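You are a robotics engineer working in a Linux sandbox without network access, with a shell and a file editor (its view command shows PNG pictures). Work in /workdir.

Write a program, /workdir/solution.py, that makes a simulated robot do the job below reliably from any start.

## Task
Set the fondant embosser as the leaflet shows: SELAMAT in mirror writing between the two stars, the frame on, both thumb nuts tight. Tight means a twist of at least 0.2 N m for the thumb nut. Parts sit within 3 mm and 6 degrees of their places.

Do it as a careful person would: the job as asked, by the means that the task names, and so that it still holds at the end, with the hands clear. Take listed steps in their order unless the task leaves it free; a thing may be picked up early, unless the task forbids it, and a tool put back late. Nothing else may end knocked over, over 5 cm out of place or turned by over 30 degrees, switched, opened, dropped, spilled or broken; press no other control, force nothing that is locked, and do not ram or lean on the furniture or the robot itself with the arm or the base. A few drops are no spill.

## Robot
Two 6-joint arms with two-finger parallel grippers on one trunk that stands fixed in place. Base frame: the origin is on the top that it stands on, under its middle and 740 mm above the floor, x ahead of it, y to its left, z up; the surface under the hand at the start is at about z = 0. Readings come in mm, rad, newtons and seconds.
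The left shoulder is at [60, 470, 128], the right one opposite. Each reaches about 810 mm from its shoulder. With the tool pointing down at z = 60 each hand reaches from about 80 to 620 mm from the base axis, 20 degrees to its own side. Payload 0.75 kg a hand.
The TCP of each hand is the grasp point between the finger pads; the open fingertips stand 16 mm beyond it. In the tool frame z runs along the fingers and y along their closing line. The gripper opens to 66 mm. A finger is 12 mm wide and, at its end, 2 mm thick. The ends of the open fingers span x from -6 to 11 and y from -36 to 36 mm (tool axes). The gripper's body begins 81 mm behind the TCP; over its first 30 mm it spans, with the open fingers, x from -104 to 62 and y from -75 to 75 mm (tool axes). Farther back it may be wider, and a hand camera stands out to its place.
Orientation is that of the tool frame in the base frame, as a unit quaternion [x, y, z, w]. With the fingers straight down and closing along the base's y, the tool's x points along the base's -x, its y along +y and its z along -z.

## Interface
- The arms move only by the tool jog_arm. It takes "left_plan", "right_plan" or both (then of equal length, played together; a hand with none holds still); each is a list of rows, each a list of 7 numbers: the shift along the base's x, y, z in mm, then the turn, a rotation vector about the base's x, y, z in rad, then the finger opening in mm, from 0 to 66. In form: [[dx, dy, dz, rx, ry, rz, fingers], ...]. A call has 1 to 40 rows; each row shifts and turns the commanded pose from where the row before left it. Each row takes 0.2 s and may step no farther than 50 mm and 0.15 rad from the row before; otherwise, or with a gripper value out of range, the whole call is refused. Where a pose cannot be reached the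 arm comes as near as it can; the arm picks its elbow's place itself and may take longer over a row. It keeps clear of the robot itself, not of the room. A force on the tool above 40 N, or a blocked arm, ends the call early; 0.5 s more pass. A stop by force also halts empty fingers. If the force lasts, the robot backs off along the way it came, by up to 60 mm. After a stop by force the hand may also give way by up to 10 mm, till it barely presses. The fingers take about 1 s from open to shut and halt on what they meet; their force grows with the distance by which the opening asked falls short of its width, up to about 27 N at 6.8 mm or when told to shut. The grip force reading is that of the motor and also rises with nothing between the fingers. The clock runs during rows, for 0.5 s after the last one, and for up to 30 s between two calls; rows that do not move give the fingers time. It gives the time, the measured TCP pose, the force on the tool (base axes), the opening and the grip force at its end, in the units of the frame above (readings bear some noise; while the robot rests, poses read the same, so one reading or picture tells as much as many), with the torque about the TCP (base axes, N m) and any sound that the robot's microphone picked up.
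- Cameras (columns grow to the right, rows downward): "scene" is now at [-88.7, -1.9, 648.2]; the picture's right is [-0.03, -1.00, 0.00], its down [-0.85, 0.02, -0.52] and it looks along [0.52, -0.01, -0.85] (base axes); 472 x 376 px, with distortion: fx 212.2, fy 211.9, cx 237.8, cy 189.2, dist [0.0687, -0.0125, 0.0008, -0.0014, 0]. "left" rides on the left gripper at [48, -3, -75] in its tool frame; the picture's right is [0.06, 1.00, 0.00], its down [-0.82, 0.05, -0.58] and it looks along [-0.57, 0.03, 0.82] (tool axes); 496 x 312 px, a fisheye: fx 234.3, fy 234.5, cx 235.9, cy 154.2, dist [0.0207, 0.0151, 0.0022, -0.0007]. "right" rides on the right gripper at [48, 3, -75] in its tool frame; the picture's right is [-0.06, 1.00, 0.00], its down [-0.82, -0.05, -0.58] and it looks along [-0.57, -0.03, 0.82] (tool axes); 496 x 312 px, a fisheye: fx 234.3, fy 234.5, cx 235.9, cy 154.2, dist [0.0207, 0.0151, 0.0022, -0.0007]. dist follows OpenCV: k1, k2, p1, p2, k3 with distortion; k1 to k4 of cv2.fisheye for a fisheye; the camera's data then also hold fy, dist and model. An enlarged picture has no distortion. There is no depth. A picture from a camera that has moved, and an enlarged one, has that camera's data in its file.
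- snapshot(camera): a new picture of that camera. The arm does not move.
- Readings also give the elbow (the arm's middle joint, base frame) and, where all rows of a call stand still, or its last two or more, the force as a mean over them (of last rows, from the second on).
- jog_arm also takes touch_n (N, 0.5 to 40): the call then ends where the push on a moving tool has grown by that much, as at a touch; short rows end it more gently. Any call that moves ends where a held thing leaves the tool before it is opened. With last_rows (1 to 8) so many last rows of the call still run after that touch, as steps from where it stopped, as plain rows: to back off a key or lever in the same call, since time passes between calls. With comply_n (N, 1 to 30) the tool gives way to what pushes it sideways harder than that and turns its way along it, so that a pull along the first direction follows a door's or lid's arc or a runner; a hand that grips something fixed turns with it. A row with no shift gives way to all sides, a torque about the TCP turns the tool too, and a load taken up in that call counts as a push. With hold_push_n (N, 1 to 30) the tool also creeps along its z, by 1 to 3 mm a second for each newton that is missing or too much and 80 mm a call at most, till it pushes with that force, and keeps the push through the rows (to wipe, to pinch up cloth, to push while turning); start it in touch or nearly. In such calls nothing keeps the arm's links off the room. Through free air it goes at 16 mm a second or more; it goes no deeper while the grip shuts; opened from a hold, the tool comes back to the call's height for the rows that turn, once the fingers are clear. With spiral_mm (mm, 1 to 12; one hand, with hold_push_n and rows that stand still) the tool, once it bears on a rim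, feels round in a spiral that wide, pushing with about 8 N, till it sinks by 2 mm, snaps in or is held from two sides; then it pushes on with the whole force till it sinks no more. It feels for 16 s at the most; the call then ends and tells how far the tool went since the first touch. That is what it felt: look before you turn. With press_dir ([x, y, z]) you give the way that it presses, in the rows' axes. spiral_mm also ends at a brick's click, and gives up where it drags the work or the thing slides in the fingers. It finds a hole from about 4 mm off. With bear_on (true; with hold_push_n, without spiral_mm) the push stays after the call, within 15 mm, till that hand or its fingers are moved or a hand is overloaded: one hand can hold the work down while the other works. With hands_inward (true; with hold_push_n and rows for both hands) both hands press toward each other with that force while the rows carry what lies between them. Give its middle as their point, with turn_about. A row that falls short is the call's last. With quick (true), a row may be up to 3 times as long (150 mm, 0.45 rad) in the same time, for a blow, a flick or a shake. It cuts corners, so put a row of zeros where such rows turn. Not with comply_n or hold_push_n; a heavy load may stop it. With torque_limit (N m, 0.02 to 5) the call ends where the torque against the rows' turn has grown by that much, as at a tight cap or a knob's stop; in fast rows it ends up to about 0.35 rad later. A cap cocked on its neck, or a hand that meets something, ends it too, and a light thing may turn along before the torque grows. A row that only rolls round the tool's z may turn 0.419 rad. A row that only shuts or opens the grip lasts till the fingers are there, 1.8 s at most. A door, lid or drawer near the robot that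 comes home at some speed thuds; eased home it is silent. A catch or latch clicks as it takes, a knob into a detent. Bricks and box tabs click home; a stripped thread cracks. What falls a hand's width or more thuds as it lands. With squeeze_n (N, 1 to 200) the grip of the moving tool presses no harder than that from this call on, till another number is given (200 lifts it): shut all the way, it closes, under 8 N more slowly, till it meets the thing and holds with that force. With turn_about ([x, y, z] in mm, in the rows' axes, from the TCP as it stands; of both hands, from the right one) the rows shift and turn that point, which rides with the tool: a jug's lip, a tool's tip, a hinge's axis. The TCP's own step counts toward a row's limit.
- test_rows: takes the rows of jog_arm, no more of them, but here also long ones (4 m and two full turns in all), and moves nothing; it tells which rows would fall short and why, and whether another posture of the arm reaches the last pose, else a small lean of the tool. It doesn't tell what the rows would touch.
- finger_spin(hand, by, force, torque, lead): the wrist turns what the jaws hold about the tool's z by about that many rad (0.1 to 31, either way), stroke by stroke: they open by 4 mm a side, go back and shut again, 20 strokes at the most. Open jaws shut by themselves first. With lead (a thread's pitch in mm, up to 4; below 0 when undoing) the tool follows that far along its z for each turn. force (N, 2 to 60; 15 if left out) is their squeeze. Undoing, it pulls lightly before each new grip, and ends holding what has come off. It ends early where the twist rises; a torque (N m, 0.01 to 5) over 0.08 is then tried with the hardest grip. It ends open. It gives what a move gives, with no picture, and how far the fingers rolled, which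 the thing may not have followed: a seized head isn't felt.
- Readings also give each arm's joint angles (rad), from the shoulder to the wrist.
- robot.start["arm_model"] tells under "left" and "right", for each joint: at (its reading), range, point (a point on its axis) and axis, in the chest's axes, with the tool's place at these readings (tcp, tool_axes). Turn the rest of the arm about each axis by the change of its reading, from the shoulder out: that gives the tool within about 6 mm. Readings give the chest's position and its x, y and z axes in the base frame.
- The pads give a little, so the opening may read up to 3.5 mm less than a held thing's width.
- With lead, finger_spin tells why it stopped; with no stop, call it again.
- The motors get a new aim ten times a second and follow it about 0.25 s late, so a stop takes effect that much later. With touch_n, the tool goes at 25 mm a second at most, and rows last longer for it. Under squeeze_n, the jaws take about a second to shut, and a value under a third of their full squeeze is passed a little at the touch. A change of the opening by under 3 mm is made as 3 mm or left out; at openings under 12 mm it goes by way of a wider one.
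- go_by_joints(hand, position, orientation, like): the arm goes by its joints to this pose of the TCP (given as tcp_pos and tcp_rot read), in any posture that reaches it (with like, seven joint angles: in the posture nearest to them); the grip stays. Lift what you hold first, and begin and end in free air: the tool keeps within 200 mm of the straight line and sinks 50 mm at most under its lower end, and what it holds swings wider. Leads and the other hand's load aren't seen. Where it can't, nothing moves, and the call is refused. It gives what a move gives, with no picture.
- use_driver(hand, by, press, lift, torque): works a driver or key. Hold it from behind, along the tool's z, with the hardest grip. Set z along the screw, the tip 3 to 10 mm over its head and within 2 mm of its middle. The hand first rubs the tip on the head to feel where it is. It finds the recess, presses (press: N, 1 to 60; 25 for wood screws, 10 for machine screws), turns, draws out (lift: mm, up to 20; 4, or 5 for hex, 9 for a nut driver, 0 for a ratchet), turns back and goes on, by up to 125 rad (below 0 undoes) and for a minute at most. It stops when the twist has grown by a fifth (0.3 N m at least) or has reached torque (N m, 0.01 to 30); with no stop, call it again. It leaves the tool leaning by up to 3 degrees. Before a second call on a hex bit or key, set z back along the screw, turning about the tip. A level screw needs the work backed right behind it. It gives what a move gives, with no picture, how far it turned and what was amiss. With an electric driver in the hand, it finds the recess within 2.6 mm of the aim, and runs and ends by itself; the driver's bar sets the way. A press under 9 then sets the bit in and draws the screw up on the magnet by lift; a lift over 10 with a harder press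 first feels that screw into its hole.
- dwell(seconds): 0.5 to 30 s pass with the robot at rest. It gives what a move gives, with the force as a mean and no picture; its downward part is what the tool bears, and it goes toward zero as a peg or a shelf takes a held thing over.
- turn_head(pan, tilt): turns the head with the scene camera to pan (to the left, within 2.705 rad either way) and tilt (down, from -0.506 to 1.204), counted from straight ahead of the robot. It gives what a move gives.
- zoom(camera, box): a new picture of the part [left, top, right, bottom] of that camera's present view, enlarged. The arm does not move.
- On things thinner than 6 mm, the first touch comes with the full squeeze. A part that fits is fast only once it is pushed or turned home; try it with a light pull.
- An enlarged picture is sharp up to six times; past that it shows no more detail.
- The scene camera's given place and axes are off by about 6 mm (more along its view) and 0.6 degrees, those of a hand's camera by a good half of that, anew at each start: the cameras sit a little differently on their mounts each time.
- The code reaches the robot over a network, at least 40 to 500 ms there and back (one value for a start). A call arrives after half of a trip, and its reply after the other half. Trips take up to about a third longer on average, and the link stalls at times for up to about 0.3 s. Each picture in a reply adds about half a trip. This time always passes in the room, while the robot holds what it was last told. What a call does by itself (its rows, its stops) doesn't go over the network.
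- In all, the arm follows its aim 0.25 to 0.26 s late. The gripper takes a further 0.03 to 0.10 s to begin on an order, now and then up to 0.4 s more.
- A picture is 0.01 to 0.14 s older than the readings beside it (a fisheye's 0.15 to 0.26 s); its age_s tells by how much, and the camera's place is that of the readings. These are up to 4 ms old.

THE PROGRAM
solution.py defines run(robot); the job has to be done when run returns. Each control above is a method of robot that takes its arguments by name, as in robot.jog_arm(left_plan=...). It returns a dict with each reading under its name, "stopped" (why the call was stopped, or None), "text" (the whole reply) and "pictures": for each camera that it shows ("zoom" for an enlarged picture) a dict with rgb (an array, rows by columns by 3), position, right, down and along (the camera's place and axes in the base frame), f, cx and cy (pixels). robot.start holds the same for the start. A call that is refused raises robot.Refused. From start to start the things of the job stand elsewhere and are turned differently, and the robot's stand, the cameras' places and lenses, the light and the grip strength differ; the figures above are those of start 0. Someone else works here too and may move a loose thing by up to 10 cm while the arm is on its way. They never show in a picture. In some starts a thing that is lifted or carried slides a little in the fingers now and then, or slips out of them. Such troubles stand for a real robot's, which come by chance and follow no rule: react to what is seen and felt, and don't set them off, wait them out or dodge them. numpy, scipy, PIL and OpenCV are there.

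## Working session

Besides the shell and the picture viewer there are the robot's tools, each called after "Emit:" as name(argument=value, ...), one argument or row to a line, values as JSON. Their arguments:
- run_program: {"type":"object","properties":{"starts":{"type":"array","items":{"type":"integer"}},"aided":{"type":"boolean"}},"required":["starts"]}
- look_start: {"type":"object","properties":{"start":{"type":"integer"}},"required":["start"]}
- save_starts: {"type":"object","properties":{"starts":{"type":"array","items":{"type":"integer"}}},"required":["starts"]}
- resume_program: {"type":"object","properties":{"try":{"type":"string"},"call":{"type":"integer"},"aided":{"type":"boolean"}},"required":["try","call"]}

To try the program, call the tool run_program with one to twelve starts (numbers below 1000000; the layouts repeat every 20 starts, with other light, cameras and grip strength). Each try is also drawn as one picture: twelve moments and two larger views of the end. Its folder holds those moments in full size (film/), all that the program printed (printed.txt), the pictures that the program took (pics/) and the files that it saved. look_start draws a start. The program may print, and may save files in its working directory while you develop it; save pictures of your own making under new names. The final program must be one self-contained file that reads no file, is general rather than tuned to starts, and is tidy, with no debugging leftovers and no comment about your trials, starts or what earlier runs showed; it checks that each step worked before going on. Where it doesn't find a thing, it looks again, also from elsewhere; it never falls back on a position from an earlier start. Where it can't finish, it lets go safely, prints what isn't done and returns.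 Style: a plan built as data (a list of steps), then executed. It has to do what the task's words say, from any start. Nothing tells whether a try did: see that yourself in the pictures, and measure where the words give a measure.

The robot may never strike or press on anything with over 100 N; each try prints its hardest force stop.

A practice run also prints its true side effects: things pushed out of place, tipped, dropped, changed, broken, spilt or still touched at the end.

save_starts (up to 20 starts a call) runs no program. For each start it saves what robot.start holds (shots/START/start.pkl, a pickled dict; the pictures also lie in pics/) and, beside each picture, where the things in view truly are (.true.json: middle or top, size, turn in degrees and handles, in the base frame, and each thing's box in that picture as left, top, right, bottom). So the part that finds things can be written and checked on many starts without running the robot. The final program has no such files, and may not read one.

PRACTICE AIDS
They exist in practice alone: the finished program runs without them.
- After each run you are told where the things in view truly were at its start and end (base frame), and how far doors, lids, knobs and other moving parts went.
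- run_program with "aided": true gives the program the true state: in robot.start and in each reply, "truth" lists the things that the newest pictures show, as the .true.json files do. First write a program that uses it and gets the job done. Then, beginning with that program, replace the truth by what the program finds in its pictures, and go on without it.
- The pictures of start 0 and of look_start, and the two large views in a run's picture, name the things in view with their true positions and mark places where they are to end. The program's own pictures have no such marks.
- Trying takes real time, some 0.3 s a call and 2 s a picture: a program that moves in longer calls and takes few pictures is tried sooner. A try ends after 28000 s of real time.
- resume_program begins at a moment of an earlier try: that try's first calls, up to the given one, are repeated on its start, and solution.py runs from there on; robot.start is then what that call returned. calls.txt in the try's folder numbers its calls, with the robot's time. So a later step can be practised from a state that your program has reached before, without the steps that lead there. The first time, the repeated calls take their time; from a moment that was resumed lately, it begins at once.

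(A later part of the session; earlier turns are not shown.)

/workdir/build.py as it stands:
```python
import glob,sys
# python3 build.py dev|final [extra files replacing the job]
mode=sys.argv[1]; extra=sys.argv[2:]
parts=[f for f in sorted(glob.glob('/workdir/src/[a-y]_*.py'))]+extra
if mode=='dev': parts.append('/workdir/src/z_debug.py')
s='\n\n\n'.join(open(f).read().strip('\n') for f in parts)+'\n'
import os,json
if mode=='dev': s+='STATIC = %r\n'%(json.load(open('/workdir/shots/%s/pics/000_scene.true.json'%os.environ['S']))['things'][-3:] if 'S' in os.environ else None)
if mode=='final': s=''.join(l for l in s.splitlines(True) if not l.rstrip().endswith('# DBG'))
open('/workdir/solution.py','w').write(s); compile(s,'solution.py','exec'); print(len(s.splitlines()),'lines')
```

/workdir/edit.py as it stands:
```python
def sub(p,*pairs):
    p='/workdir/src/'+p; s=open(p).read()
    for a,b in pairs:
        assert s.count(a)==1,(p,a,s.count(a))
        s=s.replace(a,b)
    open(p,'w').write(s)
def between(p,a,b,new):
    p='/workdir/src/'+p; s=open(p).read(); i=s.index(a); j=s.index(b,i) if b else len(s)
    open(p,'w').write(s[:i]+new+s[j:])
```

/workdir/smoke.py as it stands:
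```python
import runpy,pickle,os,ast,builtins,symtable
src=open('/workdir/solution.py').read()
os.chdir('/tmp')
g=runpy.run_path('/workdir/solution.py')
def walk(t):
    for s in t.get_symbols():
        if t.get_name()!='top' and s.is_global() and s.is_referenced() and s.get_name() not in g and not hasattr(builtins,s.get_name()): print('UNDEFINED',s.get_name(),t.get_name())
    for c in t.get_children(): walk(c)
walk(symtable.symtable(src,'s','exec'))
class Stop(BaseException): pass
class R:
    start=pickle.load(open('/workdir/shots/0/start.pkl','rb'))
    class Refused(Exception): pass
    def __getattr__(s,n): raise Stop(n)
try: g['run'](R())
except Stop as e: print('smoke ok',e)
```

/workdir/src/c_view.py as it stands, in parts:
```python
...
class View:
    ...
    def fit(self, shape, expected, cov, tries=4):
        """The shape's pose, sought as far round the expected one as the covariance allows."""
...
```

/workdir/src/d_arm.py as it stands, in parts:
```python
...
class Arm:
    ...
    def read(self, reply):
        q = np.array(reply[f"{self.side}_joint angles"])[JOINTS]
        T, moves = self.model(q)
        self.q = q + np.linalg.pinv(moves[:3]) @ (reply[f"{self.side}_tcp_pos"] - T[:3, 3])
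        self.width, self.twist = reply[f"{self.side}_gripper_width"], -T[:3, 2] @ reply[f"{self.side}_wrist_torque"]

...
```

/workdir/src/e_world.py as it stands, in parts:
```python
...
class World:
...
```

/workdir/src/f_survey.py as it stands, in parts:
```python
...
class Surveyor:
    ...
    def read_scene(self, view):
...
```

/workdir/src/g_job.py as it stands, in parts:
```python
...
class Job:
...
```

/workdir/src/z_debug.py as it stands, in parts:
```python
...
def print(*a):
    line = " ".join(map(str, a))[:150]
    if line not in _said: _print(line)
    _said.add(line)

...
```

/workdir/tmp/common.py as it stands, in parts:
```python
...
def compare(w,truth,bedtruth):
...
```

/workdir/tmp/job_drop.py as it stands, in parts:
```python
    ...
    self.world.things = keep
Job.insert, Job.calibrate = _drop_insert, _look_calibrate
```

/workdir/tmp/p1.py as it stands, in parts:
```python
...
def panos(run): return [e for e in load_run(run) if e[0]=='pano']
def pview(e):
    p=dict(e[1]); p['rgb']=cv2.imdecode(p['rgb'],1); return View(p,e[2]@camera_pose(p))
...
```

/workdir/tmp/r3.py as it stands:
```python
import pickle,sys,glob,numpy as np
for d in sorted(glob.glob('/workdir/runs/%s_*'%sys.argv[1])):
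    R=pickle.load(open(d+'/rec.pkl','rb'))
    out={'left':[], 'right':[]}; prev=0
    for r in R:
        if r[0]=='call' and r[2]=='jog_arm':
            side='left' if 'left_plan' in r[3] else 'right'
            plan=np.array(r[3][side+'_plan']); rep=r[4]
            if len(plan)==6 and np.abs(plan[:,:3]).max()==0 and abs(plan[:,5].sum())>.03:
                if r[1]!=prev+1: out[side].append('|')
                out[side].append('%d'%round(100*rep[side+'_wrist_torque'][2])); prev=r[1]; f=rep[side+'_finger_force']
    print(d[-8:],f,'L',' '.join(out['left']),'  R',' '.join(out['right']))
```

```bash
cd /workdir; python3 -c "
from edit import *
sub('g_job.py',('if fit.share < 0.58:','if fit.share < (0.53 if thing.kind == \"nut\" else 0.58):'))"; cd tmp; cat s5.py; cat > q12.py <<'EOF'
from q6 import *
for run in sys.argv[1:]:
    e=panos(run)[0]; v=pview(e); w=World(FEET); S=Surveyor(None,w); t=time.time(); S.read_scene(v)
    print(run,f'{time.time()-t:.0f}s',[x.dbg[1:] for x in w.things if x.kind=='nut'],end=' ')
    if e[6]: compare(w,e[6],[t for t in e[6] if 'bed' in t['name']][0])
    else: print(len(w.things))
    sys.stdout.flush()
EOF
ls -d ../runs/04[457]_start* | xargs -n1 basename | timeout 570 xargs -P2 -n1 python3 q12.py
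```

```text
from p1 import *
import dev
dev.note=lambda *a:None
for run in sys.argv[1:]:
    e=panos(run)[0]; v=pview(e); w=World(FEET); S=Surveyor(None,w); t=time.time()
    S.read_scene(v); print(run,round(time.time()-t),end='')
    tr=json.load(open('/workdir/shots/%d/pics/000_scene.true.json'%(int(run.split('start')[1])%20)))['things']
    compare(w,tr,tr[-3])
044_start112 17s [(1, 1.46, 1), (0, 1.47, 1)] 12
044_start113 19s [(0, 1.5, 1), (0, 1.49, 1)] 12
044_start114 16s [(1, 1.47, 1), (0, 1.49, 1)] 12
044_start115 16s [(0, 1.5, 1), (0, 1.52, 1)] 12
044_start117 20s [(0, 1.5, 1), (1, 1.53, 1)] 12
044_start116 22s [(0, 1.52, 1), (0, 1.52, 1)] 12
044_start119 14s [(1, 1.44, 1), (0, 1.47, 1)] 12
044_start120 12s [(1, 1.47, 1), (0, 1.49, 1)] 12
044_start118 28s [(0, 1.43, 1), (0, 1.45, 1)] 12
044_start121 15s [(0, 1.52, 1), (0, 1.47, 1)] 12
044_start122 17s [(0, 1.51, 1), (1, 1.53, 1)] 12
045_start117 15s [(0, 1.49, 1), (1, 1.54, 1)] 044_start123 37s [(0, 1.47, 1), (0, 1.46, 1)] 12
045_start124 25s [(0, 1.5, 1), (0, 1.56, 1)] 045_start126 16s [(0, 1.47, 1), (0, 1.46, 1)] 045_start125 28s [(0, 1.5, 1), (0, 1.46, 1)] 045_start127 21s [(0, 1.54, 1), (0, 1.53, 1)] 045_start128 20s [(0, 1.49, 1), (0, 1.53, 1)] 045_start129 13s [(0, 1.51, 1), (0, 1.52, 1)] 045_start130 14s [(0, 1.47, 1), (0, 1.53, 1)] 045_start131 12s [(0, 1.57, 1), (0, 1.53, 1)] 045_start137 24s [(0, 1.44, 1), (0, 1.42, 1)] 045_start136 38s [(0, 1.46, 1), (1, 1.42, 1)]   COMPARE 12 things; ['E->? e=[0.96 0.8  0.17] dyaw=-1 tilt=0+0']
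047_start200 13s [(1, 1.49, 1), (0, 1.47, 1)] 045_start142 36s [(0, 1.5, 1), (0, 1.52, 1)] 047_start201 30s [(0, 1.52, 1), (0, 1.5, 1)] 047_start202 26s [(1, 1.51, 1), (0, 1.52, 1)] 047_start204 16s [(1, 1.47, 1), (0, 1.57, 1)] 047_start203 30s [(1, 1.5, 1), (0, 1.51, 1)] 047_start206 16s [(0, 1.55, 1), (1, 1.52, 1)] 047_start205 32s [(1, 1.5, 1), (0, 1.55, 1)] 047_start207 27s [(0, 1.49, 1), (1, 1.43, 1)] 047_start208 27s [(0, 1.47, 1), (0, 1.48, 1)] 047_start210 11s [(0, 1.49, 1), (1, 1.47, 1)] 047_start209 25s [(0, 1.54, 1), (0, 1.52, 1)] 047_start211 17s [(0, 1.48, 1), (0, 1.5, 1)] Traceback (most recent call last):
  File "/workdir/tmp/q12.py", line 5, in <module>
    if e[6]: compare(w,e[6],[t for t in e[6] if 'bed' in t['name']][0])
                            ~~~~~~~~~~~~~~~~~~~~~~~~~~~~~~~~~~~~~~~^^^
IndexError: list index out of range
Traceback (most recent call last):
  File "/workdir/tmp/q12.py", line 5, in <module>
    if e[6]: compare(w,e[6],[t for t in e[6] if 'bed' in t['name']][0])
                            ~~~~~~~~~~~~~~~~~~~~~~~~~~~~~~~~~~~~~~~^^^
IndexError: list index out of range
Traceback (most recent call last):
  File "/workdir/tmp/q12.py", line 5, in <module>
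    if e[6]: compare(w,e[6],[t for t in e[6] if 'bed' in t['name']][0])
                            ~~~~~~~~~~~~~~~~~~~~~~~~~~~~~~~~~~~~~~~^^^
IndexError: list index out of range
Traceback (most recent call last):
  File "/workdir/tmp/q12.py", line 5, in <module>
    if e[6]: compare(w,e[6],[t for t in e[6] if 'bed' in t['name']][0])
                            ~~~~~~~~~~~~~~~~~~~~~~~~~~~~~~~~~~~~~~~^^^
IndexError: list index out of range
Traceback (most recent call last):
  File "/workdir/tmp/q12.py", line 5, in <module>
    if e[6]: compare(w,e[6],[t for t in e[6] if 'bed' in t['name']][0])
                            ~~~~~~~~~~~~~~~~~~~~~~~~~~~~~~~~~~~~~~~^^^
IndexError: list index out of range
Traceback (most recent call last):
  File "/workdir/tmp/q12.py", line 5, in <module>
    if e[6]: compare(w,e[6],[t for t in e[6] if 'bed' in t['name']][0])
                            ~~~~~~~~~~~~~~~~~~~~~~~~~~~~~~~~~~~~~~~^^^
IndexError: list index out of range
Traceback (most recent call last):
  File "/workdir/tmp/q12.py", line 5, in <module>
    if e[6]: compare(w,e[6],[t for t in e[6] if 'bed' in t['name']][0])
                            ~~~~~~~~~~~~~~~~~~~~~~~~~~~~~~~~~~~~~~~^^^
IndexError: list index out of range
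Traceback (most recent call last):
  File "/workdir/tmp/q12.py", line 5, in <module>
    if e[6]: compare(w,e[6],[t for t in e[6] if 'bed' in t['name']][0])
                            ~~~~~~~~~~~~~~~~~~~~~~~~~~~~~~~~~~~~~~~^^^
IndexError: list index out of range
Traceback (most recent call last):
  File "/workdir/tmp/q12.py", line 5, in <module>
    if e[6]: compare(w,e[6],[t for t in e[6] if 'bed' in t['name']][0])
                            ~~~~~~~~~~~~~~~~~~~~~~~~~~~~~~~~~~~~~~~^^^
IndexError: list index out of range
Traceback (most recent call last):
  File "/workdir/tmp/q12.py", line 5, in <module>
    if e[6]: compare(w,e[6],[t for t in e[6] if 'bed' in t['name']][0])
                            ~~~~~~~~~~~~~~~~~~~~~~~~~~~~~~~~~~~~~~~^^^
IndexError: list index out of range
Traceback (most recent call last):
  File "/workdir/tmp/q12.py", line 5, in <module>
    if e[6]: compare(w,e[6],[t for t in e[6] if 'bed' in t['name']][0])
                            ~~~~~~~~~~~~~~~~~~~~~~~~~~~~~~~~~~~~~~~^^^
IndexError: list index out of range
Traceback (most recent call last):
  File "/workdir/tmp/q12.py", line 5, in <module>
    if e[6]: compare(w,e[6],[t for t in e[6] if 'bed' in t['name']][0])
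                            ~~~~~~~~~~~~~~~~~~~~~~~~~~~~~~~~~~~~~~~^^^
IndexError: list index out of range
Traceback (most recent call last):
  File "/workdir/tmp/q12.py", line 5, in <module>
    if e[6]: compare(w,e[6],[t for t in e[6] if 'bed' in t['name']][0])
                            ~~~~~~~~~~~~~~~~~~~~~~~~~~~~~~~~~~~~~~~^^^
IndexError: list index out of range
Traceback (most recent call last):
  File "/workdir/tmp/q12.py", line 5, in <module>
    if e[6]: compare(w,e[6],[t for t in e[6] if 'bed' in t['name']][0])
                            ~~~~~~~~~~~~~~~~~~~~~~~~~~~~~~~~~~~~~~~^^^
IndexError: list index out of range
Traceback (most recent call last):
  File "/workdir/tmp/q12.py", line 5, in <module>
    if e[6]: compare(w,e[6],[t for t in e[6] if 'bed' in t['name']][0])
                            ~~~~~~~~~~~~~~~~~~~~~~~~~~~~~~~~~~~~~~~^^^
IndexError: list index out of range
Traceback (most recent call last):
  File "/workdir/tmp/q12.py", line 5, in <module>
    if e[6]: compare(w,e[6],[t for t in e[6] if 'bed' in t['name']][0])
                            ~~~~~~~~~~~~~~~~~~~~~~~~~~~~~~~~~~~~~~~^^^
IndexError: list index out of range
Traceback (most recent call last):
  File "/workdir/tmp/q12.py", line 5, in <module>
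    if e[6]: compare(w,e[6],[t for t in e[6] if 'bed' in t['name']][0])
                            ~~~~~~~~~~~~~~~~~~~~~~~~~~~~~~~~~~~~~~~^^^
IndexError: list index out of range
Traceback (most recent call last):
  File "/workdir/tmp/q12.py", line 5, in <module>
    if e[6]: compare(w,e[6],[t for t in e[6] if 'bed' in t['name']][0])
                            ~~~~~~~~~~~~~~~~~~~~~~~~~~~~~~~~~~~~~~~^^^
IndexError: list index out of range
Traceback (most recent call last):
  File "/workdir/tmp/q12.py", line 5, in <module>
    if e[6]: compare(w,e[6],[t for t in e[6] if 'bed' in t['name']][0])
                            ~~~~~~~~~~~~~~~~~~~~~~~~~~~~~~~~~~~~~~~^^^
IndexError: list index out of range
Traceback (most recent call last):
  File "/workdir/tmp/q12.py", line 5, in <module>
    if e[6]: compare(w,e[6],[t for t in e[6] if 'bed' in t['name']][0])
                            ~~~~~~~~~~~~~~~~~~~~~~~~~~~~~~~~~~~~~~~^^^
IndexError: list index out of range
Traceback (most recent call last):
  File "/workdir/tmp/q12.py", line 5, in <module>
    if e[6]: compare(w,e[6],[t for t in e[6] if 'bed' in t['name']][0])
                            ~~~~~~~~~~~~~~~~~~~~~~~~~~~~~~~~~~~~~~~^^^
IndexError: list index out of range
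Traceback (most recent call last):
  File "/workdir/tmp/q12.py", line 5, in <module>
    if e[6]: compare(w,e[6],[t for t in e[6] if 'bed' in t['name']][0])
                            ~~~~~~~~~~~~~~~~~~~~~~~~~~~~~~~~~~~~~~~^^^
IndexError: list index out of range
Traceback (most recent call last):
  File "/workdir/tmp/q12.py", line 5, in <module>
    if e[6]: compare(w,e[6],[t for t in e[6] if 'bed' in t['name']][0])
                            ~~~~~~~~~~~~~~~~~~~~~~~~~~~~~~~~~~~~~~~^^^
IndexError: list index out of range
```

```bash
cd /workdir; python3 - <<'EOF'
s=open('tmp/job_drop.py').read()
s=s.replace("Job.insert, Job.calibrate = _drop_insert, _look_calibrate","Job.insert = _drop_insert")
open('tmp/job_drop.py','w').write(s)
EOF
python3 build.py dev tmp/job_drop.py && python3 smoke.py
```

```text
2039 lines
calls 0 pictures 0 cpu 0
smoke ok jog_arm
```

Emit:
run_program(
  starts=[200,203,204,206,208,210,211,212,213,214,215,216],
  aided=true,
)

```text
start 200: the program ran to its end; ended at 1728 s after 929 calls; force stops 0; side effects: none; picture: runs/048_start200/film.png
truly, at the start (base frame, mm): star tile middle [230.0, 268.0, 26.0], turned 48.0 degrees; letter t tile middle [239.0, -301.0, 26.0], turned 96.0 degrees; letter a tile middle [428.0, 157.0, 26.0], turned -172.0 degrees; letter m tile middle [352.0, -236.0, 26.0], turned -39.0 degrees; letter a tile middle [191.0, 4.0, 26.0], turned 34.0 degrees; letter l tile middle [188.0, -104.0, 26.0], turned 164.0 degrees; letter e tile middle [389.0, 216.0, 26.0], turned -17.0 degrees; letter s tile middle [366.0, 272.0, 26.0], turned 110.0 degrees; star tile middle [368.0, -285.0, 26.0], turned -92.0 degrees; clamp frame middle [425.0, -35.0, 28.0], turned -90.0 degrees; thumb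 nut middle [425.0, -245.0, 24.0], turned 180.0 degrees; thumb nut middle [425.0, -310.0, 24.0], turned 180.0 degrees; embosser bed middle [305.0, -35.0, 34.0], turned -90.0 degrees; embosser work board middle [325.0, -35.0, 12.0], turned -90.0 degrees; fondant embosser leaflet middle [642.0, -19.0, 133.0], turned -89.0 degrees
truly, at the end (base frame, mm): star tile middle [301.0, 64.0, 38.0], turned 91.0 degrees; letter t tile middle [301.0, 39.0, 38.0], turned -89.0 degrees; letter a tile middle [303.0, -34.0, 38.0], turned -89.0 degrees; letter m tile middle [302.0, -10.0, 38.0], turned -89.0 degrees; letter a tile middle [302.0, 14.0, 38.0], turned -90.0 degrees; letter l tile middle [303.0, -59.0, 38.0], turned -89.0 degrees; letter e tile middle [303.0, -83.0, 38.0], turned -90.0 degrees; letter s tile middle [303.0, -108.0, 38.0], turned 91.0 degrees; star tile middle [304.0, -132.0, 38.0], turned -89.0 degrees; clamp frame middle [303.0, -33.0, 35.0], turned -89.0 degrees; thumb nut middle [301.0, 104.0, 49.0], turned -53.0 degrees; thumb nut middle [304.0, -172.0, 49.0], turned 87.0 degrees
seat the frame: the part has slipped out of the fingers
seat the left thumb nut: the part has slipped out of the fingers
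seat the right thumb nut: the part has slipped out of the fingers
The embosser is set.
calls 929 pictures 275 cpu 180

start 203: the program ran to its end; ended at 1897 s after 1007 calls; force stops 0; side effects: none; picture: runs/048_start203/film.png
truly, at the start (base frame, mm): star tile middle [230.0, 279.0, 26.0], turned -94.0 degrees; letter t tile middle [162.0, -291.0, 20.0], turned -117.0 degrees; letter a tile middle [372.0, -38.0, 26.0], turned 179.0 degrees; letter m tile middle [312.0, -243.0, 26.0], turned 110.0 degrees; letter a tile middle [182.0, 22.0, 26.0], turned -135.0 degrees; letter l tile middle [273.0, -362.0, 26.0], turned -111.0 degrees; letter e tile middle [347.0, 187.0, 26.0], turned -77.0 degrees; letter s tile middle [501.0, 231.0, 10.0], turned -5.0 degrees; star tile middle [353.0, -339.0, 26.0], turned -31.0 degrees; clamp frame middle [425.0, -35.0, 28.0], turned -90.0 degrees; thumb nut middle [435.0, -223.0, 24.0], turned -10.0 degrees; thumb nut middle [425.0, -310.0, 24.0], turned 180.0 degrees; embosser bed middle [305.0, -35.0, 34.0], turned -90.0 degrees; embosser work board middle [325.0, -35.0, 12.0], turned -90.0 degrees; fondant embosser leaflet middle [626.0, -64.0, 133.0], turned -80.0 degrees
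truly, at the end (base frame, mm): star tile middle [303.0, 64.0, 38.0], turned -90.0 degrees; letter t tile middle [303.0, 39.0, 38.0], turned -89.0 degrees; letter a tile middle [303.0, 14.0, 38.0], turned -90.0 degrees; letter m tile middle [303.0, -11.0, 38.0], turned -90.0 degrees; letter a tile middle [304.0, -35.0, 38.0], turned -90.0 degrees; letter l tile middle [303.0, -59.0, 38.0], turned -90.0 degrees; letter e tile middle [304.0, -83.0, 38.0], turned -90.0 degrees; letter s tile middle [304.0, -108.0, 38.0], turned 90.0 degrees; star tile middle [304.0, -133.0, 38.0], turned -90.0 degrees; clamp frame middle [304.0, -34.0, 35.0], turned -90.0 degrees; thumb nut middle [304.0, 103.0, 49.0], turned 178.0 degrees; thumb nut middle [304.0, -173.0, 49.0], turned -157.0 degrees
seat the * in pocket 1: the part is not where it was
seat the frame: the part has slipped out of the fingers
seat the left thumb nut: the part has slipped out of the fingers
seat the right thumb nut: the part has slipped out of the fingers
The embosser is set.
calls 1007 pictures 290 cpu 225

start 204: the program ran to its end; ended at 1805 s after 942 calls; force stops 0; side effects: none; picture: runs/048_start204/film.png
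truly, at the start (base frame, mm): star tile middle [228.0, 318.0, 26.0], turned 54.0 degrees; letter t tile middle [204.0, -140.0, 26.0], turned -124.0 degrees; letter a tile middle [387.0, 159.0, 26.0], turned 45.0 degrees; letter m tile middle [369.0, -236.0, 26.0], turned 73.0 degrees; letter a tile middle [197.0, 139.0, 26.0], turned -63.0 degrees; letter l tile middle [218.0, 37.0, 26.0], turned 28.0 degrees; letter e tile middle [308.0, 200.0, 26.0], turned 114.0 degrees; letter s tile middle [416.0, 272.0, 26.0], turned 164.0 degrees; star tile middle [403.0, -394.0, 26.0], turned 30.0 degrees; clamp frame middle [425.0, -35.0, 28.0], turned -90.0 degrees; thumb nut middle [420.0, -237.0, 24.0], turned 162.0 degrees; thumb nut middle [425.0, -310.0, 24.0], turned 180.0 degrees; embosser bed middle [305.0, -35.0, 34.0], turned -90.0 degrees; embosser work board middle [325.0, -35.0, 12.0], turned -90.0 degrees; fondant embosser leaflet middle [620.0, -87.0, 133.0], turned -89.0 degrees
truly, at the end (base frame, mm): star tile middle [305.0, 63.0, 38.0], turned 90.0 degrees; letter t tile middle [305.0, 38.0, 38.0], turned -90.0 degrees; letter a tile middle [305.0, -35.0, 38.0], turned -90.0 degrees; letter m tile middle [305.0, -10.0, 38.0], turned -91.0 degrees; letter a tile middle [305.0, 14.0, 38.0], turned -90.0 degrees; letter l tile middle [305.0, -59.0, 38.0], turned -90.0 degrees; letter e tile middle [305.0, -84.0, 38.0], turned -90.0 degrees; letter s tile middle [305.0, -108.0, 38.0], turned 91.0 degrees; star tile middle [305.0, -133.0, 38.0], turned 90.0 degrees; clamp frame middle [305.0, -36.0, 35.0], turned -90.0 degrees; thumb nut middle [305.0, 103.0, 49.0], turned 172.0 degrees; thumb nut middle [305.0, -173.0, 49.0], turned -80.0 degrees
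seat the frame: the part has slipped out of the fingers
seat the left thumb nut: the left arm stopped: stopped in row 10 (left hand): the held thing left the tool; the commanded pose is now the measured one
seat the right thumb nut: the part has slipped out of the fingers
The embosser is set.
calls 942 pictures 302 cpu 165

start 206: the program ran to its end; ended at 2005 s after 1136 calls; force stops 0; side effects: none; picture: runs/048_start206/film.png
truly, at the start (base frame, mm): star tile middle [230.0, 154.0, 26.0], turned 67.0 degrees; letter t tile middle [143.0, -322.0, 10.0], turned -145.0 degrees; letter a tile middle [372.0, 154.0, 26.0], turned 105.0 degrees; letter m tile middle [368.0, -247.0, 26.0], turned -173.0 degrees; letter a tile middle [145.0, 161.0, 10.0], turned 52.0 degrees; letter l tile middle [228.0, -359.0, 26.0], turned -70.0 degrees; letter e tile middle [460.0, 203.0, 26.0], turned -29.0 degrees; letter s tile middle [333.0, 302.0, 26.0], turned -75.0 degrees; star tile middle [316.0, -333.0, 26.0], turned -138.0 degrees; clamp frame middle [425.0, -35.0, 28.0], turned -90.0 degrees; thumb nut middle [425.0, -245.0, 24.0], turned 180.0 degrees; thumb nut middle [425.0, -310.0, 24.0], turned 180.0 degrees; embosser bed middle [305.0, -35.0, 34.0], turned -90.0 degrees; embosser work board middle [325.0, -35.0, 12.0], turned -90.0 degrees; fondant embosser leaflet middle [628.0, -102.0, 133.0], turned -86.0 degrees
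truly, at the end (base frame, mm): star tile middle [302.0, 62.0, 38.0], turned 90.0 degrees; letter t tile middle [302.0, 39.0, 38.0], turned -89.0 degrees; letter a tile middle [302.0, 14.0, 38.0], turned -90.0 degrees; letter m tile middle [302.0, -11.0, 38.0], turned -90.0 degrees; letter a tile middle [303.0, -35.0, 38.0], turned -90.0 degrees; letter l tile middle [302.0, -60.0, 38.0], turned -89.0 degrees; letter e tile middle [303.0, -84.0, 38.0], turned -90.0 degrees; letter s tile middle [303.0, -108.0, 38.0], turned -90.0 degrees; star tile middle [303.0, -134.0, 38.0], turned -90.0 degrees; clamp frame middle [302.0, -36.0, 35.0], turned -90.0 degrees; thumb nut middle [302.0, 103.0, 49.0], turned 171.0 degrees; thumb nut middle [303.0, -173.0, 49.0], turned 143.0 degrees; embosser bed middle [303.0, -35.0, 34.0], turned -90.0 degrees
seat the frame: the part has slipped out of the fingers
seat the left thumb nut: the part has slipped out of the fingers
seat the right thumb nut: the part has slipped out of the fingers
seat the right thumb nut: the part is not where it was
The embosser is set.
calls 1136 pictures 344 cpu 233

start 208: the program ran to its end; ended at 1927 s after 1094 calls; force stops 0; side effects: none; picture: runs/048_start208/film.png
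truly, at the start (base frame, mm): star tile middle [225.0, 286.0, 26.0], turned -124.0 degrees; letter t tile middle [161.0, -298.0, 19.0], turned 90.0 degrees; letter a tile middle [345.0, 175.0, 26.0], turned -87.0 degrees; letter m tile middle [372.0, -252.0, 26.0], turned 82.0 degrees; letter a tile middle [182.0, 141.0, 26.0], turned 179.0 degrees; letter l tile middle [236.0, -38.0, 26.0], turned -175.0 degrees; letter e tile middle [466.0, 226.0, 26.0], turned -91.0 degrees; letter s tile middle [324.0, 232.0, 26.0], turned -97.0 degrees; star tile middle [377.0, -402.0, 26.0], turned 15.0 degrees; clamp frame middle [425.0, -35.0, 28.0], turned -90.0 degrees; thumb nut middle [425.0, -245.0, 24.0], turned 180.0 degrees; thumb nut middle [425.0, -310.0, 24.0], turned 180.0 degrees; embosser bed middle [305.0, -35.0, 34.0], turned -90.0 degrees; embosser work board middle [325.0, -35.0, 12.0], turned -90.0 degrees; fondant embosser leaflet middle [622.0, -103.0, 133.0], turned -94.0 degrees
truly, at the end (base frame, mm): star tile middle [303.0, 62.0, 38.0], turned -90.0 degrees; letter t tile middle [303.0, 38.0, 38.0], turned -90.0 degrees; letter a tile middle [303.0, 14.0, 38.0], turned -90.0 degrees; letter m tile middle [303.0, -11.0, 38.0], turned -90.0 degrees; letter a tile middle [303.0, -35.0, 38.0], turned -90.0 degrees; letter l tile middle [303.0, -60.0, 38.0], turned -90.0 degrees; letter e tile middle [303.0, -84.0, 38.0], turned -90.0 degrees; letter s tile middle [303.0, -109.0, 38.0], turned -90.0 degrees; star tile middle [303.0, -134.0, 38.0], turned 90.0 degrees; clamp frame middle [303.0, -35.0, 35.0], turned -90.0 degrees; thumb nut middle [303.0, 103.0, 49.0], turned -80.0 degrees; thumb nut middle [303.0, -173.0, 49.0], turned 54.0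 degrees
seat the M in pocket 4: the part is not where it was
seat the frame: the part has slipped out of the fingers
seat the left thumb nut: the part has slipped out of the fingers
seat the right thumb nut: the part has slipped out of the fingers
The embosser is set.
calls 1094 pictures 331 cpu 217

start 210: the program ran to its end; ended at 1990 s after 1014 calls; force stops 0; side effects: none; picture: runs/048_start210/film.png
truly, at the start (base frame, mm): star tile middle [214.0, 88.0, 26.0], turned 114.0 degrees; letter t tile middle [159.0, -325.0, 10.0], turned 17.0 degrees; letter a tile middle [376.0, 164.0, 26.0], turned -109.0 degrees; letter m tile middle [345.0, -245.0, 26.0], turned -93.0 degrees; letter a tile middle [185.0, 284.0, 26.0], turned -68.0 degrees; letter l tile middle [205.0, -177.0, 26.0], turned 158.0 degrees; letter e tile middle [416.0, 238.0, 26.0], turned 131.0 degrees; letter s tile middle [352.0, 205.0, 26.0], turned 104.0 degrees; star tile middle [327.0, -407.0, 26.0], turned -157.0 degrees; clamp frame middle [425.0, -35.0, 28.0], turned -90.0 degrees; thumb nut middle [425.0, -245.0, 24.0], turned 180.0 degrees; thumb nut middle [440.0, -296.0, 24.0], turned 134.0 degrees; embosser bed middle [305.0, -35.0, 34.0], turned -90.0 degrees; embosser work board middle [325.0, -35.0, 12.0], turned -90.0 degrees; fondant embosser leaflet middle [613.0, -152.0, 133.0], turned -83.0 degrees
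truly, at the end (base frame, mm): star tile middle [305.0, 63.0, 38.0], turned 90.0 degrees; letter t tile middle [305.0, 39.0, 38.0], turned -90.0 degrees; letter a tile middle [305.0, 13.0, 38.0], turned -90.0 degrees; letter m tile middle [305.0, -10.0, 38.0], turned -90.0 degrees; letter a tile middle [305.0, -36.0, 38.0], turned -91.0 degrees; letter l tile middle [305.0, -60.0, 38.0], turned -90.0 degrees; letter e tile middle [305.0, -85.0, 38.0], turned -90.0 degrees; letter s tile middle [304.0, -108.0, 38.0], turned 89.0 degrees; star tile middle [304.0, -133.0, 38.0], turned -90.0 degrees; clamp frame middle [305.0, -35.0, 35.0], turned -90.0 degrees; thumb nut middle [305.0, 103.0, 49.0], turned -68.0 degrees; thumb nut middle [305.0, -173.0, 49.0], turned -94.0 degrees; fondant embosser leaflet middle [613.0, -152.0, 133.0], turned -83.0 degrees
seat the frame: the part has slipped out of the fingers
seat the left thumb nut: the part has slipped out of the fingers
seat the right thumb nut: the part has slipped out of the fingers
seat the right thumb nut: the right arm stopped: stopped in row 5 (right hand): the held thing left the tool; the commanded pose is now the measured o
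The embosser is set.
calls 1014 pictures 330 cpu 240

start 211: the program ran to its end; ended at 1699 s after 956 calls; force stops 0; side effects: none; picture: runs/048_start211/film.png
truly, at the start (base frame, mm): star tile middle [248.0, 255.0, 26.0], turned -102.0 degrees; letter t tile middle [216.0, -19.0, 26.0], turned 53.0 degrees; letter a tile middle [396.0, 163.0, 26.0], turned -164.0 degrees; letter m tile middle [283.0, -228.0, 26.0], turned -50.0 degrees; letter a tile middle [235.0, 162.0, 26.0], turned 80.0 degrees; letter l tile middle [180.0, -110.0, 26.0], turned -30.0 degrees; letter e tile middle [468.0, 209.0, 26.0], turned -152.0 degrees; letter s tile middle [347.0, 270.0, 26.0], turned -34.0 degrees; star tile middle [430.0, -384.0, 26.0], turned -11.0 degrees; clamp frame middle [425.0, -35.0, 28.0], turned -90.0 degrees; thumb nut middle [433.0, -225.0, 24.0], turned -159.0 degrees; thumb nut middle [425.0, -310.0, 24.0], turned 180.0 degrees; embosser bed middle [305.0, -35.0, 34.0], turned -90.0 degrees; embosser work board middle [325.0, -35.0, 12.0], turned -90.0 degrees; fondant embosser leaflet middle [637.0, -104.0, 133.0], turned -85.0 degrees
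truly, at the end (base frame, mm): star tile middle [304.0, 63.0, 38.0], turned -90.0 degrees; letter t tile middle [304.0, 38.0, 38.0], turned -90.0 degrees; letter a tile middle [304.0, -35.0, 38.0], turned -90.0 degrees; letter m tile middle [304.0, -11.0, 38.0], turned -90.0 degrees; letter a tile middle [304.0, 14.0, 38.0], turned -90.0 degrees; letter l tile middle [304.0, -60.0, 38.0], turned -90.0 degrees; letter e tile middle [304.0, -84.0, 38.0], turned -90.0 degrees; letter s tile middle [304.0, -109.0, 38.0], turned -90.0 degrees; star tile middle [303.0, -134.0, 38.0], turned 90.0 degrees; clamp frame middle [304.0, -35.0, 35.0], turned -90.0 degrees; thumb nut middle [305.0, 103.0, 49.0], turned -68.0 degrees; thumb nut middle [304.0, -173.0, 49.0], turned 117.0 degrees; embosser bed middle [304.0, -35.0, 34.0], turned -90.0 degrees
seat the frame: the part has slipped out of the fingers
seat the left thumb nut: the part has slipped out of the fingers
seat the right thumb nut: the part has slipped out of the fingers
The embosser is set.
calls 956 pictures 281 cpu 185

start 212: the program ran to its end; ended at 1828 s after 966 calls; force stops 0; side effects: none; picture: runs/048_start212/film.png
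truly, at the start (base frame, mm): star tile middle [209.0, 120.0, 26.0], turned 118.0 degrees; letter t tile middle [265.0, -260.0, 26.0], turned -142.0 degrees; letter a tile middle [284.0, 162.0, 26.0], turned 166.0 degrees; letter m tile middle [316.0, -231.0, 26.0], turned -26.0 degrees; letter a tile middle [191.0, 28.0, 26.0], turned -34.0 degrees; letter l tile middle [207.0, -363.0, 26.0], turned -28.0 degrees; letter e tile middle [329.0, 321.0, 26.0], turned -13.0 degrees; letter s tile middle [278.0, 335.0, 26.0], turned -24.0 degrees; star tile middle [396.0, -408.0, 26.0], turned 86.0 degrees; clamp frame middle [425.0, -35.0, 28.0], turned -90.0 degrees; thumb nut middle [425.0, -245.0, 24.0], turned 180.0 degrees; thumb nut middle [425.0, -310.0, 24.0], turned 180.0 degrees; embosser bed middle [305.0, -35.0, 34.0], turned -90.0 degrees; embosser work board middle [325.0, -35.0, 12.0], turned -90.0 degrees; fondant embosser leaflet middle [603.0, -37.0, 133.0], turned -92.0 degrees
truly, at the end (base frame, mm): star tile middle [304.0, 62.0, 38.0], turned 90.0 degrees; letter t tile middle [305.0, 38.0, 38.0], turned -90.0 degrees; letter a tile middle [305.0, -35.0, 38.0], turned -90.0 degrees; letter m tile middle [305.0, -11.0, 38.0], turned -90.0 degrees; letter a tile middle [305.0, 14.0, 38.0], turned -90.0 degrees; letter l tile middle [305.0, -60.0, 38.0], turned -90.0 degrees; letter e tile middle [305.0, -84.0, 38.0], turned -90.0 degrees; letter s tile middle [304.0, -109.0, 38.0], turned -90.0 degrees; star tile middle [304.0, -134.0, 38.0], turned 90.0 degrees; clamp frame middle [305.0, -36.0, 35.0], turned -90.0 degrees; thumb nut middle [305.0, 103.0, 49.0], turned -100.0 degrees; thumb nut middle [305.0, -173.0, 49.0], turned -124.0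 degrees
seat the frame: the part has slipped out of the fingers
seat the frame: the part doesn't go home
seat the left thumb nut: the part has slipped out of the fingers
seat the right thumb nut: the part has slipped out of the fingers
The embosser is set.
calls 966 pictures 301 cpu 229

start 213: the program ran to its end; ended at 1867 s after 878 calls; force stops 0; side effects: none; picture: runs/048_start213/film.png
truly, at the start (base frame, mm): star tile middle [225.0, 73.0, 26.0], turned -3.0 degrees; letter t tile middle [269.0, -397.0, 26.0], turned 133.0 degrees; letter a tile middle [395.0, 161.0, 26.0], turned 150.0 degrees; letter m tile middle [371.0, -206.0, 26.0], turned 171.0 degrees; letter a tile middle [234.0, 5.0, 26.0], turned 89.0 degrees; letter l tile middle [202.0, -136.0, 26.0], turned -26.0 degrees; letter e tile middle [397.0, 322.0, 26.0], turned 154.0 degrees; letter s tile middle [325.0, 296.0, 26.0], turned -141.0 degrees; star tile middle [374.0, -338.0, 26.0], turned -119.0 degrees; clamp frame middle [425.0, -35.0, 28.0], turned -90.0 degrees; thumb nut middle [425.0, -245.0, 24.0], turned 180.0 degrees; thumb nut middle [440.0, -298.0, 24.0], turned 88.0 degrees; embosser bed middle [305.0, -35.0, 34.0], turned -90.0 degrees; embosser work board middle [325.0, -35.0, 12.0], turned -90.0 degrees; fondant embosser leaflet middle [636.0, -61.0, 133.0], turned -98.0 degrees
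truly, at the end (base frame, mm): star tile middle [304.0, 62.0, 38.0], turned -90.0 degrees; letter t tile middle [304.0, 38.0, 38.0], turned -90.0 degrees; letter a tile middle [305.0, -35.0, 38.0], turned -90.0 degrees; letter m tile middle [305.0, -11.0, 38.0], turned -90.0 degrees; letter a tile middle [304.0, 14.0, 38.0], turned -90.0 degrees; letter l tile middle [304.0, -60.0, 38.0], turned -89.0 degrees; letter e tile middle [305.0, -83.0, 38.0], turned -90.0 degrees; letter s tile middle [304.0, -109.0, 38.0], turned -90.0 degrees; star tile middle [305.0, -134.0, 38.0], turned -90.0 degrees; clamp frame middle [304.0, -34.0, 35.0], turned -90.0 degrees; thumb nut middle [304.0, 103.0, 49.0], turned -81.0 degrees; thumb nut middle [305.0, -173.0, 49.0], turned 175.0 degrees
seat the * in pocket 9: the part is not where it was
seat the frame: the part has slipped out of the fingers
seat the left thumb nut: the part has slipped out of the fingers
seat the right thumb nut: the part has slipped out of the fingers
The embosser is set.
calls 878 pictures 280 cpu 145

start 214: the program ran to its end; ended at 2109 s after 1045 calls; force stops 0; side effects: none; picture: runs/048_start214/film.png
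truly, at the start (base frame, mm): star tile middle [159.0, 84.0, 19.0], turned -130.0 degrees; letter t tile middle [241.0, -396.0, 26.0], turned 16.0 degrees; letter a tile middle [345.0, 175.0, 26.0], turned -87.0 degrees; letter m tile middle [304.0, -249.0, 26.0], turned 167.0 degrees; letter a tile middle [204.0, 195.0, 26.0], turned -154.0 degrees; letter l tile middle [202.0, -321.0, 26.0], turned 42.0 degrees; letter e tile middle [444.0, 228.0, 26.0], turned 74.0 degrees; letter s tile middle [314.0, 293.0, 26.0], turned -146.0 degrees; star tile middle [287.0, -406.0, 26.0], turned -9.0 degrees; clamp frame middle [425.0, -35.0, 28.0], turned -90.0 degrees; thumb nut middle [425.0, -245.0, 24.0], turned 180.0 degrees; thumb nut middle [425.0, -310.0, 24.0], turned 180.0 degrees; embosser bed middle [305.0, -35.0, 34.0], turned -90.0 degrees; embosser work board middle [325.0, -35.0, 12.0], turned -90.0 degrees; fondant embosser leaflet middle [614.0, -136.0, 133.0], turned -93.0 degrees
truly, at the end (base frame, mm): star tile middle [302.0, 64.0, 38.0], turned 90.0 degrees; letter t tile middle [302.0, 39.0, 38.0], turned -90.0 degrees; letter a tile middle [303.0, 15.0, 38.0], turned -90.0 degrees; letter m tile middle [303.0, -10.0, 38.0], turned -90.0 degrees; letter a tile middle [304.0, -35.0, 38.0], turned -90.0 degrees; letter l tile middle [304.0, -59.0, 38.0], turned -90.0 degrees; letter e tile middle [303.0, -83.0, 38.0], turned -90.0 degrees; letter s tile middle [303.0, -108.0, 38.0], turned -89.0 degrees; star tile middle [304.0, -133.0, 38.0], turned 91.0 degrees; clamp frame middle [303.0, -35.0, 35.0], turned -90.0 degrees; thumb nut middle [303.0, 104.0, 49.0], turned -64.0 degrees; thumb nut middle [304.0, -172.0, 49.0], turned -4.0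 degrees; embosser bed middle [303.0, -34.0, 34.0], turned -90.0 degrees; fondant embosser leaflet middle [614.0, -136.0, 133.0], turned -93.0 degrees
seat the frame: the part has slipped out of the fingers
seat the left thumb nut: the part has slipped out of the fingers
seat the right thumb nut: the part has slipped out of the fingers
The embosser is set.
calls 1045 pictures 287 cpu 203

start 215: the program ran to its end; ended at 2109 s after 1020 calls; force stops 0; side effects: none; picture: runs/048_start215/film.png
truly, at the start (base frame, mm): star tile middle [256.0, 297.0, 26.0], turned -1.0 degrees; letter t tile middle [231.0, -336.0, 26.0], turned 11.0 degrees; letter a tile middle [414.0, 157.0, 26.0], turned -81.0 degrees; letter m tile middle [345.0, -245.0, 26.0], turned -93.0 degrees; letter a tile middle [160.0, 211.0, 19.0], turned 89.0 degrees; letter l tile middle [197.0, -184.0, 26.0], turned -162.0 degrees; letter e tile middle [311.0, 298.0, 26.0], turned -101.0 degrees; letter s tile middle [321.0, 214.0, 26.0], turned 8.0 degrees; star tile middle [391.0, -405.0, 26.0], turned 62.0 degrees; clamp frame middle [425.0, -35.0, 28.0], turned -90.0 degrees; thumb nut middle [425.0, -245.0, 24.0], turned 180.0 degrees; thumb nut middle [425.0, -310.0, 24.0], turned 180.0 degrees; embosser bed middle [305.0, -35.0, 34.0], turned -90.0 degrees; embosser work board middle [325.0, -35.0, 12.0], turned -90.0 degrees; fondant embosser leaflet middle [596.0, -4.0, 133.0], turned -90.0 degrees
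truly, at the end (base frame, mm): star tile middle [304.0, 63.0, 38.0], turned -90.0 degrees; letter t tile middle [305.0, 38.0, 38.0], turned -90.0 degrees; letter a tile middle [305.0, 15.0, 38.0], turned -91.0 degrees; letter m tile middle [305.0, -10.0, 38.0], turned -90.0 degrees; letter a tile middle [304.0, -34.0, 38.0], turned -90.0 degrees; letter l tile middle [305.0, -59.0, 38.0], turned -90.0 degrees; letter e tile middle [305.0, -84.0, 38.0], turned -90.0 degrees; letter s tile middle [304.0, -108.0, 38.0], turned -90.0 degrees; star tile middle [305.0, -133.0, 38.0], turned 90.0 degrees; clamp frame middle [304.0, -35.0, 35.0], turned -90.0 degrees; thumb nut middle [305.0, 103.0, 49.0], turned 111.0 degrees; thumb nut middle [304.0, -173.0, 49.0], turned -62.0 degrees
seat the S in pocket 8: the part is not where it was
seat the frame: the part has slipped out of the fingers
seat the left thumb nut: the part has slipped out of the fingers
seat the right thumb nut: the part has slipped out of the fingers
The embosser is set.
calls 1020 pictures 300 cpu 231

start 216: the program ran to its end; ended at 2408 s after 1130 calls; force stops 0; side effects: none; picture: runs/048_start216/film.png
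truly, at the start (base frame, mm): star tile middle [179.0, 129.0, 26.0], turned -62.0 degrees; letter t tile middle [210.0, -155.0, 26.0], turned -21.0 degrees; letter a tile middle [462.0, 115.0, 26.0], turned -96.0 degrees; letter m tile middle [345.0, -295.0, 26.0], turned -93.0 degrees; letter a tile middle [202.0, -211.0, 26.0], turned 86.0 degrees; letter l tile middle [193.0, -343.0, 26.0], turned 139.0 degrees; letter e tile middle [457.0, 202.0, 26.0], turned 123.0 degrees; letter s tile middle [349.0, 152.0, 26.0], turned -87.0 degrees; star tile middle [304.0, -458.0, 26.0], turned -72.0 degrees; clamp frame middle [425.0, -85.0, 28.0], turned -90.0 degrees; thumb nut middle [425.0, -295.0, 24.0], turned 180.0 degrees; thumb nut middle [425.0, -360.0, 24.0], turned 180.0 degrees; embosser bed middle [305.0, -85.0, 34.0], turned -90.0 degrees; embosser work board middle [325.0, -85.0, 12.0], turned -90.0 degrees; fondant embosser leaflet middle [596.0, -69.0, 133.0], turned -91.0 degrees
truly, at the end (base frame, mm): star tile middle [300.0, 14.0, 38.0], turned -89.0 degrees; letter t tile middle [300.0, -11.0, 38.0], turned -89.0 degrees; letter a tile middle [301.0, -84.0, 38.0], turned -89.0 degrees; letter m tile middle [301.0, -59.0, 38.0], turned -89.0 degrees; letter a tile middle [301.0, -35.0, 38.0], turned -89.0 degrees; letter l tile middle [302.0, -108.0, 38.0], turned -89.0 degrees; letter e tile middle [302.0, -133.0, 38.0], turned -89.0 degrees; letter s tile middle [303.0, -156.0, 38.0], turned -89.0 degrees; star tile middle [303.0, -181.0, 38.0], turned -89.0 degrees; clamp frame middle [302.0, -83.0, 35.0], turned -89.0 degrees; thumb nut middle [299.0, 54.0, 49.0], turned 176.0 degrees; thumb nut middle [304.0, -221.0, 49.0], turned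 -66.0 degrees; embosser bed middle [302.0, -83.0, 34.0], turned -89.0 degrees; embosser work board middle [325.0, -85.0, 12.0], turned -90.0 degrees
seat the frame: the part has slipped out of the fingers
seat the left thumb nut: the part has slipped out of the fingers
seat the right thumb nut: the part has slipped out of the fingers
The embosser is set.
calls 1130 pictures 336 cpu 198
```

```bash
cd /workdir && ls && wc -l src/*.py && cat build.py && python3 tmp/r3.py 048
```

```text
build.py
bundle.py
cal2.py
cal_arm.py
cal_bed.py
cal_tile.py
dev.py
edit.py
kin.py
lib0.py
mont.py
pics
plot.py
runs
shots
smoke.py
solution.py
solution_final_046.py.txt
src
src_bak_039
src_bak_043
src_bak_044
src_bak_045
src_bak_047pre
start0
tmp
v0.py
   105 src/a_geom.py
   237 src/b_shapes.py
   259 src/c_view.py
   315 src/d_arm.py
   344 src/e_world.py
   271 src/f_survey.py
   405 src/g_job.py
    54 src/z_debug.py
  1990 total
import glob,sys
# python3 build.py dev|final [extra files replacing the job]
mode=sys.argv[1]; extra=sys.argv[2:]
parts=[f for f in sorted(glob.glob('/workdir/src/[a-y]_*.py'))]+extra
if mode=='dev': parts.append('/workdir/src/z_debug.py')
s='\n\n\n'.join(open(f).read().strip('\n') for f in parts)+'\n'
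import os,json
if mode=='dev': s+='STATIC = %r\n'%(json.load(open('/workdir/shots/%s/pics/000_scene.true.json'%os.environ['S']))['things'][-3:] if 'S' in os.environ else None)
if mode=='final': s=''.join(l for l in s.splitlines(True) if not l.rstrip().endswith('# DBG'))
open('/workdir/solution.py','w').write(s); compile(s,'solution.py','exec'); print(len(s.splitlines()),'lines')
start200 33.2 L | 13 6 1 7 18 18 21 29 31 28 31 33 31 30 | 31 28 25 25 22 | 33 24 26 24 21   R | 13 12 4 11 19 18 23 22 29 33 31 36 31 35 | 13 26 33 38
start203 23.2 L | 9 9 1 8 12 15 19 21 28 25 29 19 17 16 | 16 14 8 9 9 4 5 7 12 20 21 25 20 26 | 22 34 25 21 17 15 | 25 20 20 17 15 | 22 20 21 17 8 12 9 8 8 18 26 26 27 25   R | 10 10 12 18 21 23 22 27 30 19 25 25 | 28 28 25 23 25 | 28 26 20 19 23 | 26 22 14 15 14 | 20 21 20 12 11 7 5 9 12 19 22 19 22 17 | 23 23 19 19 19
start204 27.9 L | 7 13 16 20 25 31 31 26 30 28 | 35 32 30 26 26 | 35 33 31 29 26   R | 7 18 26 28 28 37 35
start206 25.3 L | 12 6 2 15 13 18 20 25 24 26 25 31 25 28 | 28 27 16 21 20 | 24 26 25 27 22 24 22 | 21 22 21 19 19 | 18 20 20 23 13 7 13 | 15 9 7 5 19 23 28 32 30 25 22 18   R | 8 6 19 18 17 19 29 22 25 27 31 30 33 32 | 12 21 21 32 34 34 29 24 23 | 35 33 25 29 22
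start208 22.0 L | 10 8 5 12 13 12 21 21 22 27 19 24 19 | 23 25 22 21 23 | 22 22 16 19 18 | 20 19 19 19 15 10 12 6 17 10 26 31 28 27 | 25 26 27 24 23 19   R | 12 4 9 17 19 18 29 23 17 18 23 | 28 24 19 19 20 | 25 19 14 20 19 | 18 17 19 21 16 20 8 11 18 22 29 29 22 30 | 26 28 24 25 23
start210 33.1 L | 18 19 22 27 31 25 29 22 | 33 33 28 30 22 | 32 33 30 26 25   R | 1 -4 6 14 18 19 21 25 28 30 34 39
start211 28.7 L | 1 16 22 26 24 31 32 24 26 25 | 38 33   R | 12 4 10 18 25 8 15 27 | 11 19 34 33 33 37 34
start212 32.7 L | 18 20 26 32 29 31 37 34   R | 15 15 9 6 22 21 24 28 29 30 31 39 41
start213 33.0 L | 7 9 2 5 13 16 16 18 24 25 27 30 30 30 | 32 36 32 33 29   R | 7 4 10 20 22 23 23 30 35 30 36 40
start214 20.7 L | 7 2 4 10 17 20 21 24 24 24 20 19 17 | 22 13 20 17 16 14 16 9 11 8 16 18 28 32 | 12 16 20 20 19 19 13 13 15 11 8 5 8 4 | 9 5 9 11 16 24 21 16 16 20 | 26 19 22 21 20   R | 12 12 -1 13 13 22 27 33 25 22 23 | 26 20 23 17 17 | 23 20 19 16 15 | 19 20 13 15 16 11 13 7 3 11 21 23 28 28
start215 23.7 L | 6 2 11 13 15 24 23 22 24 27 24 20 13 18 | 16 15 13 11 13 9 9 7 14 12 20 27 27 23 | 26 25 28 26 19 21 15 | 31 24 24 21 14 | 15 21 18 21 13 12 7 7 12 20 27 25 24 24 | 24 31 28 22 20 17   R | 1 -1 5 5 18 22 27 32 29 33 29 37 29 26 | 28 22 22 20 17 | 24 21 20 17 14
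start216 21.4 L | 6 5 6 14 16 22 23 24 23 23 20 20 | 19 17 21 20 14 12 4 | 17 20 9 13 12 7 10 12 22 | 8 13 21 26 23 24 24 22 | 24 27 19 23 18 | 26 23 20 19 17 | 25 12 24 14 12 12 11 8 5 12 15 17 25 27   R | 13 14 19 19 23 23 20 21 17 | 24 28 17 25 21 | 28 21 25 21 11 | 18 18 16 23 12 10 14 2 2 9 16 18 27 24 | 16 22 26 27 20 22 19 | 25 24 21 20 17 | 17 22 19 15 10 9 9 11 6 13 16 18 28 20
```

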